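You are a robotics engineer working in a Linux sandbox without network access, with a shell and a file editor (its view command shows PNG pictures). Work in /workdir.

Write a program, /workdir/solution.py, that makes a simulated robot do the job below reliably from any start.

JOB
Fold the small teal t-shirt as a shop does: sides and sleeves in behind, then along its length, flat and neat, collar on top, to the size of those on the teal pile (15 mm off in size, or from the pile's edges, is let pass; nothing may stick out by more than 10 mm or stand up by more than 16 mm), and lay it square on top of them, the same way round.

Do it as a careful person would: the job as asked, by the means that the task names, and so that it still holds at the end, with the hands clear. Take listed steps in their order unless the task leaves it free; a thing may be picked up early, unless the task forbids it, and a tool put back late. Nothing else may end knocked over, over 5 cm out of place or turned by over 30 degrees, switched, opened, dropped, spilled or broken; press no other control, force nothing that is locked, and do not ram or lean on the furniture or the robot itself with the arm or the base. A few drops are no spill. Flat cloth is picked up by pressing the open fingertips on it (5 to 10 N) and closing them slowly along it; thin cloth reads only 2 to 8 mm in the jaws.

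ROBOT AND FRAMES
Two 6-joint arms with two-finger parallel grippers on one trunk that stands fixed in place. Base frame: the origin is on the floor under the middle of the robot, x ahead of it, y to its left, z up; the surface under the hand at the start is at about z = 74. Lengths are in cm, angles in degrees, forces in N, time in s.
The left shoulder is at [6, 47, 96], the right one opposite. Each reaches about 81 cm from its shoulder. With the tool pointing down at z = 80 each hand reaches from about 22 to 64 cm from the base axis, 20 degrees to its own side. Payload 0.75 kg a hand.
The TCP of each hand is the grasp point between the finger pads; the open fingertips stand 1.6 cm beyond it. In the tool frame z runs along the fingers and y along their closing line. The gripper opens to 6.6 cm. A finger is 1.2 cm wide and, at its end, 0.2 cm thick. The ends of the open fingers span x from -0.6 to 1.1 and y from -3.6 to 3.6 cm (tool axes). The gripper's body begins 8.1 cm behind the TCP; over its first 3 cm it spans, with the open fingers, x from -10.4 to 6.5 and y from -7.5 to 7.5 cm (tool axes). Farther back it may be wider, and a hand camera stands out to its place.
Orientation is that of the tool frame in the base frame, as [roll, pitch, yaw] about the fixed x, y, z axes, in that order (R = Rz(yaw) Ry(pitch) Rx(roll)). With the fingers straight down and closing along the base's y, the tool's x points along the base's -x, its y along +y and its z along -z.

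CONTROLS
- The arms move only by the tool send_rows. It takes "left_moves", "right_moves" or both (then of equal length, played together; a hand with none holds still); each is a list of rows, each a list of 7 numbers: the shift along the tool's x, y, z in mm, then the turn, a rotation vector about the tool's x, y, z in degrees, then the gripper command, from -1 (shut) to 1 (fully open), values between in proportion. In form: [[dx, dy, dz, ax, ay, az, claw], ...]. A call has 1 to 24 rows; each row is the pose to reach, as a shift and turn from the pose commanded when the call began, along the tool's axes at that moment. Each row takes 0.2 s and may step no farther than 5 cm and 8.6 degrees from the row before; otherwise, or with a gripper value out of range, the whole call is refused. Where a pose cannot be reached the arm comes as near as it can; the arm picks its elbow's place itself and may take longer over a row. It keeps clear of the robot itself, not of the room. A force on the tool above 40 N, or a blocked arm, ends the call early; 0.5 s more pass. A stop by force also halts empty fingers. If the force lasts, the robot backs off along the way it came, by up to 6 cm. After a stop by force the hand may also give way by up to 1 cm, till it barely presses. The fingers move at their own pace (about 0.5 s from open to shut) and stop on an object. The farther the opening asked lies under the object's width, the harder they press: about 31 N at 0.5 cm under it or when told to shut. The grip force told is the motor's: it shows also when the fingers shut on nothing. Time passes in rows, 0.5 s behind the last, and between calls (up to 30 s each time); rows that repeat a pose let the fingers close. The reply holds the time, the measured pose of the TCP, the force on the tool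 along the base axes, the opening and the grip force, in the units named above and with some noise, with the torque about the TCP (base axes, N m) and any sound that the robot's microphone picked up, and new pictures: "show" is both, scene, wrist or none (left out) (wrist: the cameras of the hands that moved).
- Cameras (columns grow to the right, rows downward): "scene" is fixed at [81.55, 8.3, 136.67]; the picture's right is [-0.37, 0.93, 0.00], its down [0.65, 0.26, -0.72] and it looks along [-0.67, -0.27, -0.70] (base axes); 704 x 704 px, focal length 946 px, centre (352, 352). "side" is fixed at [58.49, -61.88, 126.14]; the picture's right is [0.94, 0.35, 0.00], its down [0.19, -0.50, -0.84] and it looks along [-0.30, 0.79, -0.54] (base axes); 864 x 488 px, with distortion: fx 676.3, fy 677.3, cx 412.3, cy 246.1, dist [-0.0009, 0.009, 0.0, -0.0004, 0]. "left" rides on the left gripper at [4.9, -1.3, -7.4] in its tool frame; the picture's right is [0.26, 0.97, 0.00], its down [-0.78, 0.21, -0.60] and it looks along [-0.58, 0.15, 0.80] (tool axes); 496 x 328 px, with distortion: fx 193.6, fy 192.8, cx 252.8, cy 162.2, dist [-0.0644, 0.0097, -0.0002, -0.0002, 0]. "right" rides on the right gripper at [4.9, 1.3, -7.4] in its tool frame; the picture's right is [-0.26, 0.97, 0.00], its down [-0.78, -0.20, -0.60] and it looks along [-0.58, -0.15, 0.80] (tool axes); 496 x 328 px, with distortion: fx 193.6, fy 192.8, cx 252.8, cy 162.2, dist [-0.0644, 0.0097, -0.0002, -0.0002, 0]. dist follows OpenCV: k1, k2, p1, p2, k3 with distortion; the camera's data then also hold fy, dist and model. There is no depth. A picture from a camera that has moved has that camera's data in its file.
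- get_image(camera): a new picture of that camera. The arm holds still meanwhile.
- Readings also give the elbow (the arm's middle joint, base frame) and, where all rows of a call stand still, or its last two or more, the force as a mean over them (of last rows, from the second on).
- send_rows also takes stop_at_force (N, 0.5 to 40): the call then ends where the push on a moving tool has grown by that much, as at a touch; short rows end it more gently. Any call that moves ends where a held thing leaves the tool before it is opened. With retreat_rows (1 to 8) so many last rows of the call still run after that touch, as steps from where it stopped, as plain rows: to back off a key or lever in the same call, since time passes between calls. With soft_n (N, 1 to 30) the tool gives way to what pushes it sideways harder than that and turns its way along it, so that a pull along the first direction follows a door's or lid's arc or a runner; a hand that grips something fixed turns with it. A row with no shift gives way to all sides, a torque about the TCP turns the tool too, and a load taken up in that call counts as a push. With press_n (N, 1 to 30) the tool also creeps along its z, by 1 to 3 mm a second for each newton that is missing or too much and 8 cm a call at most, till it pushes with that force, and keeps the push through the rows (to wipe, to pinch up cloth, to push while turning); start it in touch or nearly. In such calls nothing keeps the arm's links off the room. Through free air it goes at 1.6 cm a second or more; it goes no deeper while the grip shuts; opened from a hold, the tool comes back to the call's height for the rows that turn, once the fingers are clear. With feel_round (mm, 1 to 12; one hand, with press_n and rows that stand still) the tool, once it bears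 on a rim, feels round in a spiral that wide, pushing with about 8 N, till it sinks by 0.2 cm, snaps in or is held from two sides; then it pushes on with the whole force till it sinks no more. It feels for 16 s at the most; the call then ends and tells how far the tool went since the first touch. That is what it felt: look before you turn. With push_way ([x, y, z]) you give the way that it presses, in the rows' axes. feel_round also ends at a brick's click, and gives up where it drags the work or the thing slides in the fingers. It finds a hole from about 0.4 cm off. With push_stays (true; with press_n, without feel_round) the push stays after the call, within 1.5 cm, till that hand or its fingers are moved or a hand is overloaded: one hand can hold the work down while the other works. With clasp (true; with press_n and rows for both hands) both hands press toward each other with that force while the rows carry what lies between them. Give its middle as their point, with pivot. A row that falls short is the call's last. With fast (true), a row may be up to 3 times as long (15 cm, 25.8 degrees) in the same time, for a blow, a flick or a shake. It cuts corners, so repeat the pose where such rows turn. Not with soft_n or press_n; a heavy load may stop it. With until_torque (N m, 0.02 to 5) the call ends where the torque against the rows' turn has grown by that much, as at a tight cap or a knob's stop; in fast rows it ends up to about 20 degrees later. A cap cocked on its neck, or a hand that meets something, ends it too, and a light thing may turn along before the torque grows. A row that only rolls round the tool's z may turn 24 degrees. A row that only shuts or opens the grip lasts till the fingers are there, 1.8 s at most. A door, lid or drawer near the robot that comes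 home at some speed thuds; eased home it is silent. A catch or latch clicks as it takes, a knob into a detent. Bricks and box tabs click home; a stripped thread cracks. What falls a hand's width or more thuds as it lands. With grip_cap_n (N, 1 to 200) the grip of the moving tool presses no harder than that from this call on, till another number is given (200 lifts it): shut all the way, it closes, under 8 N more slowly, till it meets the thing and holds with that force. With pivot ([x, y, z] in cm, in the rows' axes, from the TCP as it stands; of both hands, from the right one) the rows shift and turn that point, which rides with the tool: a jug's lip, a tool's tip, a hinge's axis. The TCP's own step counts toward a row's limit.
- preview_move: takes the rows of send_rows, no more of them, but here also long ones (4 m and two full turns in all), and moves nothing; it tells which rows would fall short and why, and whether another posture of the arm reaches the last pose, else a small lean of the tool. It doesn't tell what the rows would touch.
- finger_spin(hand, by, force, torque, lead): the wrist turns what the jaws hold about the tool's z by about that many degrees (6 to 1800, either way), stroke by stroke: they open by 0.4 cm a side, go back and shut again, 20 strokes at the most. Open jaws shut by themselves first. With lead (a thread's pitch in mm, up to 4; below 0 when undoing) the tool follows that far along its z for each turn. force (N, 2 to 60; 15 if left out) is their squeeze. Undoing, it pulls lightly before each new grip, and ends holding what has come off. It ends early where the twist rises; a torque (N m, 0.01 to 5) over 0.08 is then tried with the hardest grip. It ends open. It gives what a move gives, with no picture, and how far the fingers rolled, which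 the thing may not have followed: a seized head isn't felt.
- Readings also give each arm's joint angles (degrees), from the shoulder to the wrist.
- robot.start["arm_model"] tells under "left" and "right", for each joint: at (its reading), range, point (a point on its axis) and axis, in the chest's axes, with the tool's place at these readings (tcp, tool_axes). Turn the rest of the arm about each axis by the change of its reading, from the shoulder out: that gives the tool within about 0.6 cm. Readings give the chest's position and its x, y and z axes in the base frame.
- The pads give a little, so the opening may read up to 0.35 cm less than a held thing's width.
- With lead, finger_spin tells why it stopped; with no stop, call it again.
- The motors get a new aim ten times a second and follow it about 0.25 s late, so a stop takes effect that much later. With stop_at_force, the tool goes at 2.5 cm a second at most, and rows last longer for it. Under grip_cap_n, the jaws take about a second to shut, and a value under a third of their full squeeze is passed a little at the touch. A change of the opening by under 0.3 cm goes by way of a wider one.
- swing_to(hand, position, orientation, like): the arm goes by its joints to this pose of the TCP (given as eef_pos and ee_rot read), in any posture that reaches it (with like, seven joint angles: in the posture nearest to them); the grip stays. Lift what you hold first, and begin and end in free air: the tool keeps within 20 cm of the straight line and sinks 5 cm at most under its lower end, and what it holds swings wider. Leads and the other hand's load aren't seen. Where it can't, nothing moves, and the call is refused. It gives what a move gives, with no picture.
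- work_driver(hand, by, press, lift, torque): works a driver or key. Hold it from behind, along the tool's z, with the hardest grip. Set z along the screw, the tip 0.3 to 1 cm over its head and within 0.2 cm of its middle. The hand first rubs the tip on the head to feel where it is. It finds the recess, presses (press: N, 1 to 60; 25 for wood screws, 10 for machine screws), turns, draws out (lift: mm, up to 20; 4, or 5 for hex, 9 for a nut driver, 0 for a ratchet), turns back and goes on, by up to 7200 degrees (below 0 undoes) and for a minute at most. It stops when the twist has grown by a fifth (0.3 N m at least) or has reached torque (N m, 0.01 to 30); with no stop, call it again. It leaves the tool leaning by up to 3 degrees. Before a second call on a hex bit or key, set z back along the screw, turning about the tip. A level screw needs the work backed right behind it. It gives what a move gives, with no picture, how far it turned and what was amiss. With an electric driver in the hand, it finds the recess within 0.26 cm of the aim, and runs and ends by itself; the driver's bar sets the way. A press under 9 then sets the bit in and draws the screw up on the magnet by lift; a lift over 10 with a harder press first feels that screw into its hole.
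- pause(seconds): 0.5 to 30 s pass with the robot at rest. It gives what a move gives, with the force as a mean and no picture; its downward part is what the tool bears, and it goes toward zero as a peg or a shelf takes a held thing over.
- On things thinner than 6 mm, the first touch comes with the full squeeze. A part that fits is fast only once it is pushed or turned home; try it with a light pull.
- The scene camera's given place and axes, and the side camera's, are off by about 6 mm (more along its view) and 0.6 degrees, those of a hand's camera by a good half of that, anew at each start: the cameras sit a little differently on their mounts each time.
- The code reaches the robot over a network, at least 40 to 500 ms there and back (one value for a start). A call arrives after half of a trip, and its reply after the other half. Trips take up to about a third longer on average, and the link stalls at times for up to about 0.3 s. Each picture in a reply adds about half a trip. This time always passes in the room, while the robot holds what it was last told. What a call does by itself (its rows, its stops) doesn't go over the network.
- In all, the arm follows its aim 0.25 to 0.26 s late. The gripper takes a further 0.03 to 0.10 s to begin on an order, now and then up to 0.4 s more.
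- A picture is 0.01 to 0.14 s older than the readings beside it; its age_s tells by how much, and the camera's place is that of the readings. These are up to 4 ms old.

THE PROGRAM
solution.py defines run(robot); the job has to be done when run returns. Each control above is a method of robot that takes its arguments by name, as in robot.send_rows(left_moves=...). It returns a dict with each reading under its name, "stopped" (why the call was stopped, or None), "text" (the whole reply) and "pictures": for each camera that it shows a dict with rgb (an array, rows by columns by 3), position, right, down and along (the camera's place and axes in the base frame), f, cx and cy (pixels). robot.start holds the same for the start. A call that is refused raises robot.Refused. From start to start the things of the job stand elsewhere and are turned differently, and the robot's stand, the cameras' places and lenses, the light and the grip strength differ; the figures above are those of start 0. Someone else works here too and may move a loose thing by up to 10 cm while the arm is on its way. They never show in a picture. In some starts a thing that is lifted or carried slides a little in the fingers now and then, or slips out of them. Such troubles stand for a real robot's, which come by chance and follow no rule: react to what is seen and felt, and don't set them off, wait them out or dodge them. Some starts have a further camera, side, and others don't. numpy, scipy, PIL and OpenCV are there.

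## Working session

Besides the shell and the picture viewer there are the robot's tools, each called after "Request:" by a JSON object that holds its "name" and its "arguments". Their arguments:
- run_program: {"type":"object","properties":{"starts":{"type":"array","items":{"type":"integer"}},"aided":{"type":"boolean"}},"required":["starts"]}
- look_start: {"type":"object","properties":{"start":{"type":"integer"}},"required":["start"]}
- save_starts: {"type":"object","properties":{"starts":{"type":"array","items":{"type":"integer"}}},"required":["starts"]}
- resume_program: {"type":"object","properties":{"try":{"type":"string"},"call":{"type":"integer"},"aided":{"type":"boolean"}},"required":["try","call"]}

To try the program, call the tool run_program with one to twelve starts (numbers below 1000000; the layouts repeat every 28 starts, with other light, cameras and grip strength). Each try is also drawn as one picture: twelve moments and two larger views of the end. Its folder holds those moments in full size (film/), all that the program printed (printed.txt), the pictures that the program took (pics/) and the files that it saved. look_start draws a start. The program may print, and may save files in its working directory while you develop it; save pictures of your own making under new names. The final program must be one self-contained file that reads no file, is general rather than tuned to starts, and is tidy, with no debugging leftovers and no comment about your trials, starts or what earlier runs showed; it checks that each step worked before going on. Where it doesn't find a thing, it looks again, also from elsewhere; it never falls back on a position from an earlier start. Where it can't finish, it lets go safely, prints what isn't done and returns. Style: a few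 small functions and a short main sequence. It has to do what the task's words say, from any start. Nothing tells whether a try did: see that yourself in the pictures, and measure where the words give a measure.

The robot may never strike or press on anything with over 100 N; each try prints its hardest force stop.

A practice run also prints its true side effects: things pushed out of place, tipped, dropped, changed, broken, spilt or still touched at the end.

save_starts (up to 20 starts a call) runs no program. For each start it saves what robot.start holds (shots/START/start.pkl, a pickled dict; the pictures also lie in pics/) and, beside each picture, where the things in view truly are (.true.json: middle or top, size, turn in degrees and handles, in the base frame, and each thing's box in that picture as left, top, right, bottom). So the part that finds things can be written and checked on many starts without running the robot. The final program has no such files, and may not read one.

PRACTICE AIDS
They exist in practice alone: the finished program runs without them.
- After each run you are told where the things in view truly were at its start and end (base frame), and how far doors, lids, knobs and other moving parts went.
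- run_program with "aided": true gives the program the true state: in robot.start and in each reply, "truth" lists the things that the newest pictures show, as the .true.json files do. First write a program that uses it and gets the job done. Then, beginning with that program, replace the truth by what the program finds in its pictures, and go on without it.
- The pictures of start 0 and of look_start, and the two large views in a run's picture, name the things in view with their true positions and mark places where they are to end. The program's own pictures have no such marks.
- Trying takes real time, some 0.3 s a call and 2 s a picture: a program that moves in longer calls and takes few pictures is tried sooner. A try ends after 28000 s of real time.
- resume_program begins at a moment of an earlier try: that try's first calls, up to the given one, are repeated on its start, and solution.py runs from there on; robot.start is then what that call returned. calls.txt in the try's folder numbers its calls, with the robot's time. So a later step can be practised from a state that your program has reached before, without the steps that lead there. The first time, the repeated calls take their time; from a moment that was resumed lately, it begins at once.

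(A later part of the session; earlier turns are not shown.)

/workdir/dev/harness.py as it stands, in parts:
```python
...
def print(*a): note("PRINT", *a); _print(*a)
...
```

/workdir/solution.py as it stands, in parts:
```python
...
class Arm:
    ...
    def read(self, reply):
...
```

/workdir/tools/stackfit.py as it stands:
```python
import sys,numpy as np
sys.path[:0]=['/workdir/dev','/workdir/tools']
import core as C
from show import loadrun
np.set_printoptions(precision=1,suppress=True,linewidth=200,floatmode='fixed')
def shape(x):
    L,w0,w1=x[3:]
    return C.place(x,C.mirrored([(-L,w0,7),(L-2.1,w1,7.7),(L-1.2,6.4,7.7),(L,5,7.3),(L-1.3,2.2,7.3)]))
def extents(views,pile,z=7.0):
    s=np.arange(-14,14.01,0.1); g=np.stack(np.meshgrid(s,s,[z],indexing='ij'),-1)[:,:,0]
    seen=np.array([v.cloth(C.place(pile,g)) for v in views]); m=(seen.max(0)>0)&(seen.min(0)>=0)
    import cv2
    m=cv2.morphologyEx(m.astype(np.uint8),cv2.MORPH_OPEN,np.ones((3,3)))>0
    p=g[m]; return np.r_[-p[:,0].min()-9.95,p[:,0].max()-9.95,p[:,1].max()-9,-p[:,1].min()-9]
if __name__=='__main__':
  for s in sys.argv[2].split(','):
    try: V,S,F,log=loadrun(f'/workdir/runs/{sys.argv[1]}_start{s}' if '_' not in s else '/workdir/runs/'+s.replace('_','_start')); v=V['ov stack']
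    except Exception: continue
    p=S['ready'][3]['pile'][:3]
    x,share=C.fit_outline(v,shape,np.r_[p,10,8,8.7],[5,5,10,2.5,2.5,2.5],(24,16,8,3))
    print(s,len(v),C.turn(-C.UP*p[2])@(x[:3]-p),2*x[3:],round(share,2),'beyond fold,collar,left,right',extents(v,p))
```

View /workdir/runs/045_start1055/film.png

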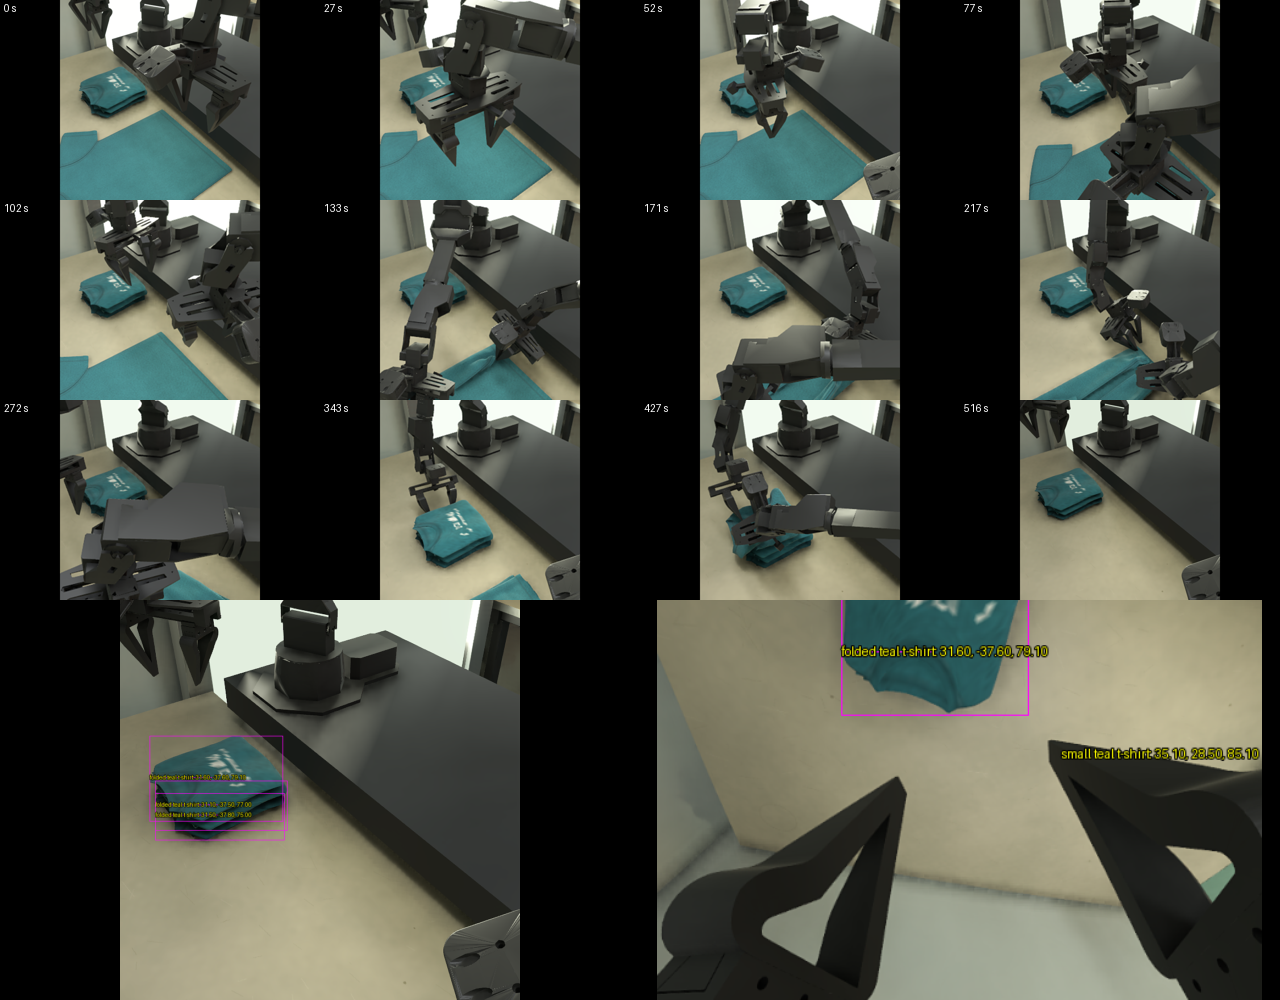

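Request:
{"name": "save_starts", "arguments": {"starts": [1044,1045,1046,1047,1048,1049,1050,1051,1052,1053,1054,1055]}}

```text
shots/1044: start.pkl, pics/000_scene.true.json, pics/000_right.true.json, pics/000_left.true.json, pics/000_side.true.json
shots/1045: start.pkl, pics/000_scene.true.json, pics/000_right.true.json, pics/000_left.true.json, pics/000_side.true.json
shots/1046: start.pkl, pics/000_scene.true.json, pics/000_right.true.json, pics/000_left.true.json, pics/000_side.true.json
shots/1047: start.pkl, pics/000_scene.true.json, pics/000_right.true.json, pics/000_left.true.json, pics/000_side.true.json
shots/1048: start.pkl, pics/000_scene.true.json, pics/000_right.true.json, pics/000_left.true.json, pics/000_side.true.json
shots/1049: start.pkl, pics/000_scene.true.json, pics/000_right.true.json, pics/000_left.true.json, pics/000_side.true.json
shots/1050: start.pkl, pics/000_scene.true.json, pics/000_right.true.json, pics/000_left.true.json, pics/000_side.true.json
shots/1051: start.pkl, pics/000_scene.true.json, pics/000_right.true.json, pics/000_left.true.json, pics/000_side.true.json
shots/1052: start.pkl, pics/000_scene.true.json, pics/000_right.true.json, pics/000_left.true.json, pics/000_side.true.json
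shots/1053: start.pkl, pics/000_scene.true.json, pics/000_right.true.json, pics/000_left.true.json, pics/000_side.true.json
shots/1054: start.pkl, pics/000_scene.true.json, pics/000_right.true.json, pics/000_left.true.json, pics/000_side.true.json
shots/1055: start.pkl, pics/000_scene.true.json, pics/000_right.true.json, pics/000_left.true.json, pics/000_side.true.json
```

```bash
cd /workdir && timeout 200 python tools/judge.py 045 1044,1045,1046,1047,1048,1049,1050,1051,1052,1053,1054,1055; sed -n 165,256p runs/045_start1055/calls.txt | tr '\n' ';'; ls runs/045_start1055/pics | grep png | tail -32 | tr '\n' ' '
```

```text
1044 8 fit [ 0.5 -0.6 -1.3] [ 20.6  15.7  19.9] share 0.84 off 1.0 beyond fold,collar,left,right [-0.1  0.6 -0.2  1.3] length,width [ 20.4  19.1]
1045 4 fit [-0.4  0.2 -0.1] [ 20.7  16.0  18.5] share 0.91 off 0.5 beyond fold,collar,left,right [ 0.8 -0.3  0.1 -0.1] length,width [ 20.4  18.0]
1046 4 fit [-0.5 -0.2 -1.1] [ 20.1  16.6  18.5] share 0.90 off 0.8 beyond fold,collar,left,right [ 0.6 -0.7 -0.0  0.3] length,width [ 19.8  18.3]
1047 4 fit [ 0.3 -0.2 -2.5] [ 20.4  15.5  17.7] share 0.86 off 0.9 beyond fold,collar,left,right [-0.0  0.0 -0.6  0.4] length,width [ 19.9  17.8]
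1048 4 fit [-0.4  0.2  1.5] [ 20.5  16.7  18.3] share 0.84 off 0.7 beyond fold,collar,left,right [ 0.7 -0.1  0.4 -0.2] length,width [ 20.5  18.2]
1049 8 fit [-0.6 -0.0 -2.1] [ 20.5  17.0  19.5] share 0.80 off 1.0 beyond fold,collar,left,right [ 0.8 -0.4  0.1  0.7] length,width [ 20.3  18.8]
1050 4 fit [-0.0 -0.6 -4.5] [ 20.5  15.8  18.1] share 0.89 off 1.5 beyond fold,collar,left,right [ 0.4  0.2 -0.8  1.1] length,width [ 20.5  18.3]
1050 4 fit [ 0.1 -0.2 -1.8] [ 20.4  15.9  18.2] share 0.85 off 0.6 beyond fold,collar,left,right [ 0.3  0.0 -0.4  0.5] length,width [ 20.2  18.1]
1051 4 fit [ 0.0 -0.2 -0.2] [ 20.6  16.4  18.2] share 0.87 off 0.2 beyond fold,collar,left,right [ 0.3  0.0 -0.3  0.1] length,width [ 20.2  17.8]
1052 8 fit [-0.2 -0.0  1.5] [ 20.6  15.6  18.6] share 0.86 off 0.5 beyond fold,collar,left,right [ 0.5  0.1  0.2 -0.1] length,width [ 20.5  18.1]
1053 4 fit [-0.7 -0.4  1.1] [ 20.1  16.0  19.6] share 0.93 off 1.0 beyond fold,collar,left,right [ 0.9 -0.6  0.4  0.9] length,width [ 20.2  19.3]
1054 4 fit [-0.5  0.8  0.6] [ 20.7  15.9  18.2] share 0.80 off 1.1 beyond fold,collar,left,right [ 0.7 -0.4  0.5 -1.0] length,width [ 20.2  17.5]
1055 8 fit [-0.3 -0.0  1.0] [ 18.0  14.8  15.9] share 0.83 off 0.5 beyond fold,collar,left,right [-1.4 -2.0 -1.6 -1.5] length,width [ 16.5  14.9]
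165 325.1 s send_rows;166 325.3 s get_image;167 327.5 s send_rows;168 327.7 s get_image;169 331.2 s send_rows;170 331.4 s get_image;171 337.3 s send_rows;172 342.8 s send_rows;173 344.7 s send_rows;174 348.3 s send_rows;175 351.6 s send_rows;176 351.8 s get_image;177 355.1 s send_rows;178 355.3 s get_image;179 357.5 s send_rows;180 357.7 s get_image;181 361.2 s send_rows;182 361.4 s get_image;183 365.3 s send_rows;184 366.4 s send_rows;185 366.6 s get_image;186 368.5 s send_rows;187 370.4 s send_rows;188 374.5 s send_rows;189 375.6 s send_rows;190 375.9 s get_image;191 377.7 s send_rows;192 379.6 s send_rows;193 383.5 s send_rows;194 385.8 s send_rows;195 389.4 s send_rows;196 392.7 s send_rows;197 395.5 s send_rows;198 398.6 s send_rows;199 401.0 s send_rows;200 403.3 s send_rows;201 405.4 s send_rows;202 407.0 s send_rows;203 408.6 s send_rows;204 410.7 s send_rows;205 412.2 s send_rows;206 414.0 s send_rows;207 416.1 s send_rows;208 417.6 s send_rows;209 419.6 s send_rows;210 421.7 s send_rows;211 423.2 s send_rows;212 424.7 s send_rows;213 426.9 s send_rows;214 428.4 s send_rows;215 430.1 s send_rows;216 432.2 s send_rows;217 433.8 s send_rows;218 435.3 s send_rows;219 437.4 s send_rows;220 438.9 s send_rows;221 440.7 s send_rows;222 442.8 s send_rows;223 444.3 s send_rows;224 446.3 s send_rows;225 448.4 s send_rows;226 450.0 s send_rows;227 453.4 s send_rows;228 457.7 s send_rows;229 457.9 s get_image;230 461.2 s send_rows;231 461.4 s get_image;232 463.6 s send_rows;233 463.8 s get_image;234 467.3 s send_rows;235 467.5 s get_image;236 473.1 s send_rows;237 473.3 s get_image;238 476.5 s send_rows;239 476.7 s get_image;240 479.0 s send_rows;241 479.2 s get_image;242 482.6 s send_rows;243 482.8 s get_image;244 488.4 s send_rows;245 493.3 s send_rows;246 498.9 s send_rows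;247 500.6 s send_rows;248 503.4 s send_rows;249 503.6 s get_image;250 506.8 s send_rows;251 507.1 s get_image;252 509.3 s send_rows;253 509.5 s get_image;254 512.9 s send_rows;255 513.1 s get_image;256 516.3 s send_rows;173_left.png 174_right.png 182_left.png 183_right.png 185_left.png 186_right.png 190_right.png 192_right.png 194_right.png 196_right.png 199_right.png 201_right.png 203_right.png 205_right.png 212_right.png 214_right.png 216_right.png 219_right.png 222_left.png 227_right.png 270_right.png 272_right.png 274_right.png 276_right.png 278_right.png 281_right.png 283_right.png 285_right.png 292_right.png 294_right.png 296_right.png 298_right.png 
```

View /workdir/runs/045_start1055/film/10_427s.png

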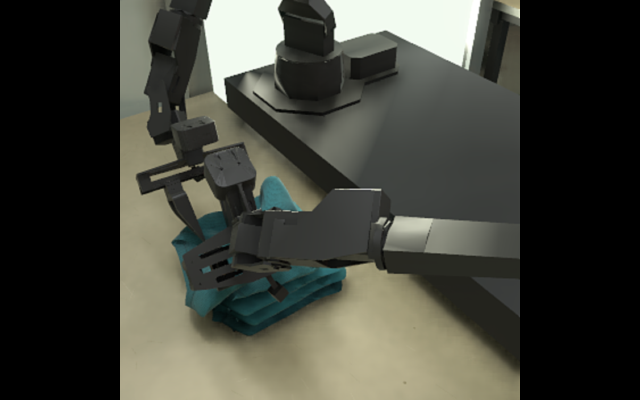

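View /workdir/tmp/j_045.png

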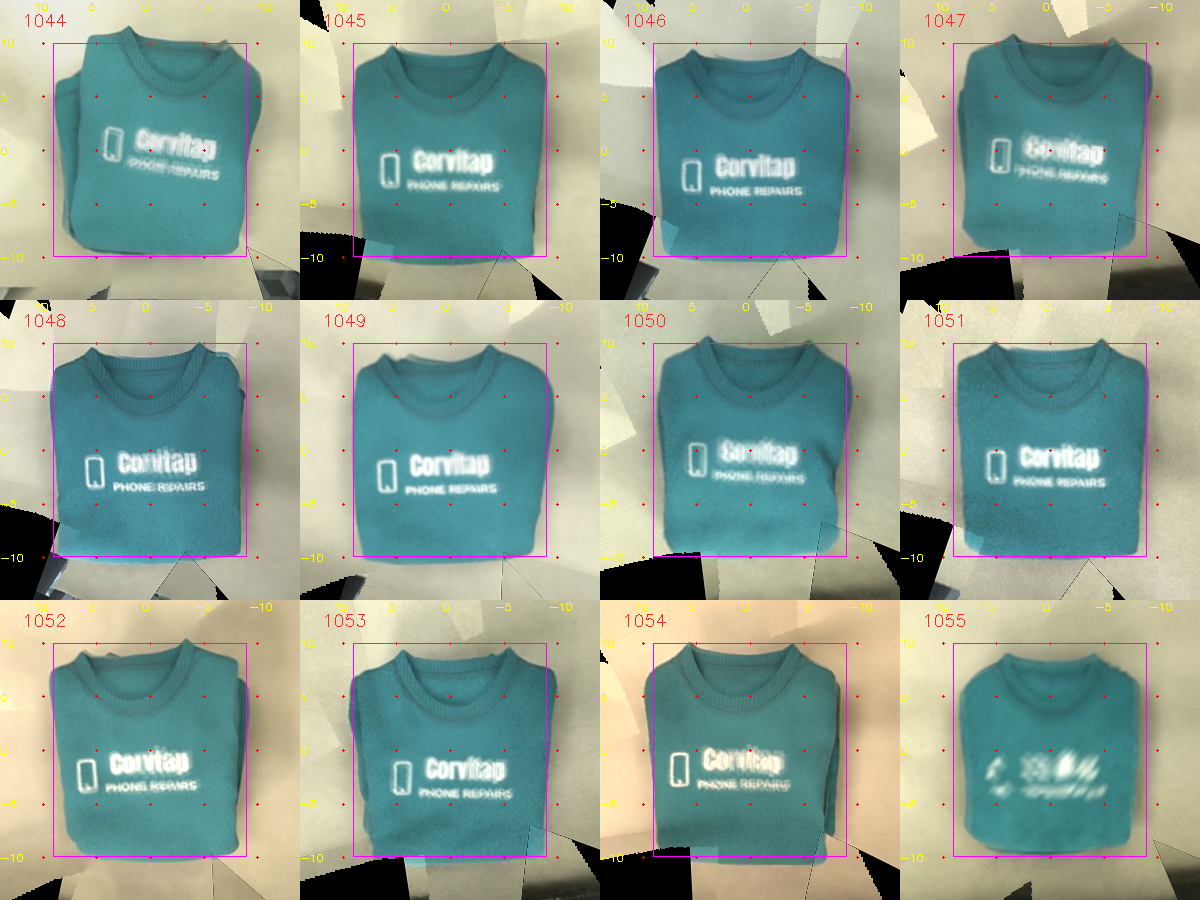

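```bash
cd /workdir && cmp solution.py runs/045_start1044/solution.py && echo "identical to the tested file" && python -c "import ast;ast.parse(open('solution.py').read());print('parses')" && grep -n "^import\|^from\|print(" solution.py; grep -c "truth\|open(\|pickle" solution.py
```

```text
identical to the tested file
parses
6:import re
7:from contextlib import suppress
9:import cv2
10:import numpy as np
11:from scipy.ndimage import map_coordinates
913:        print(f"Not done: matching the pile; the shirt is {length:.1f} by {width:.1f} cm, a corner {off:.1f} cm off.")
969:        print(f"Not done: {left_to_do}; {trouble}.")
0
```

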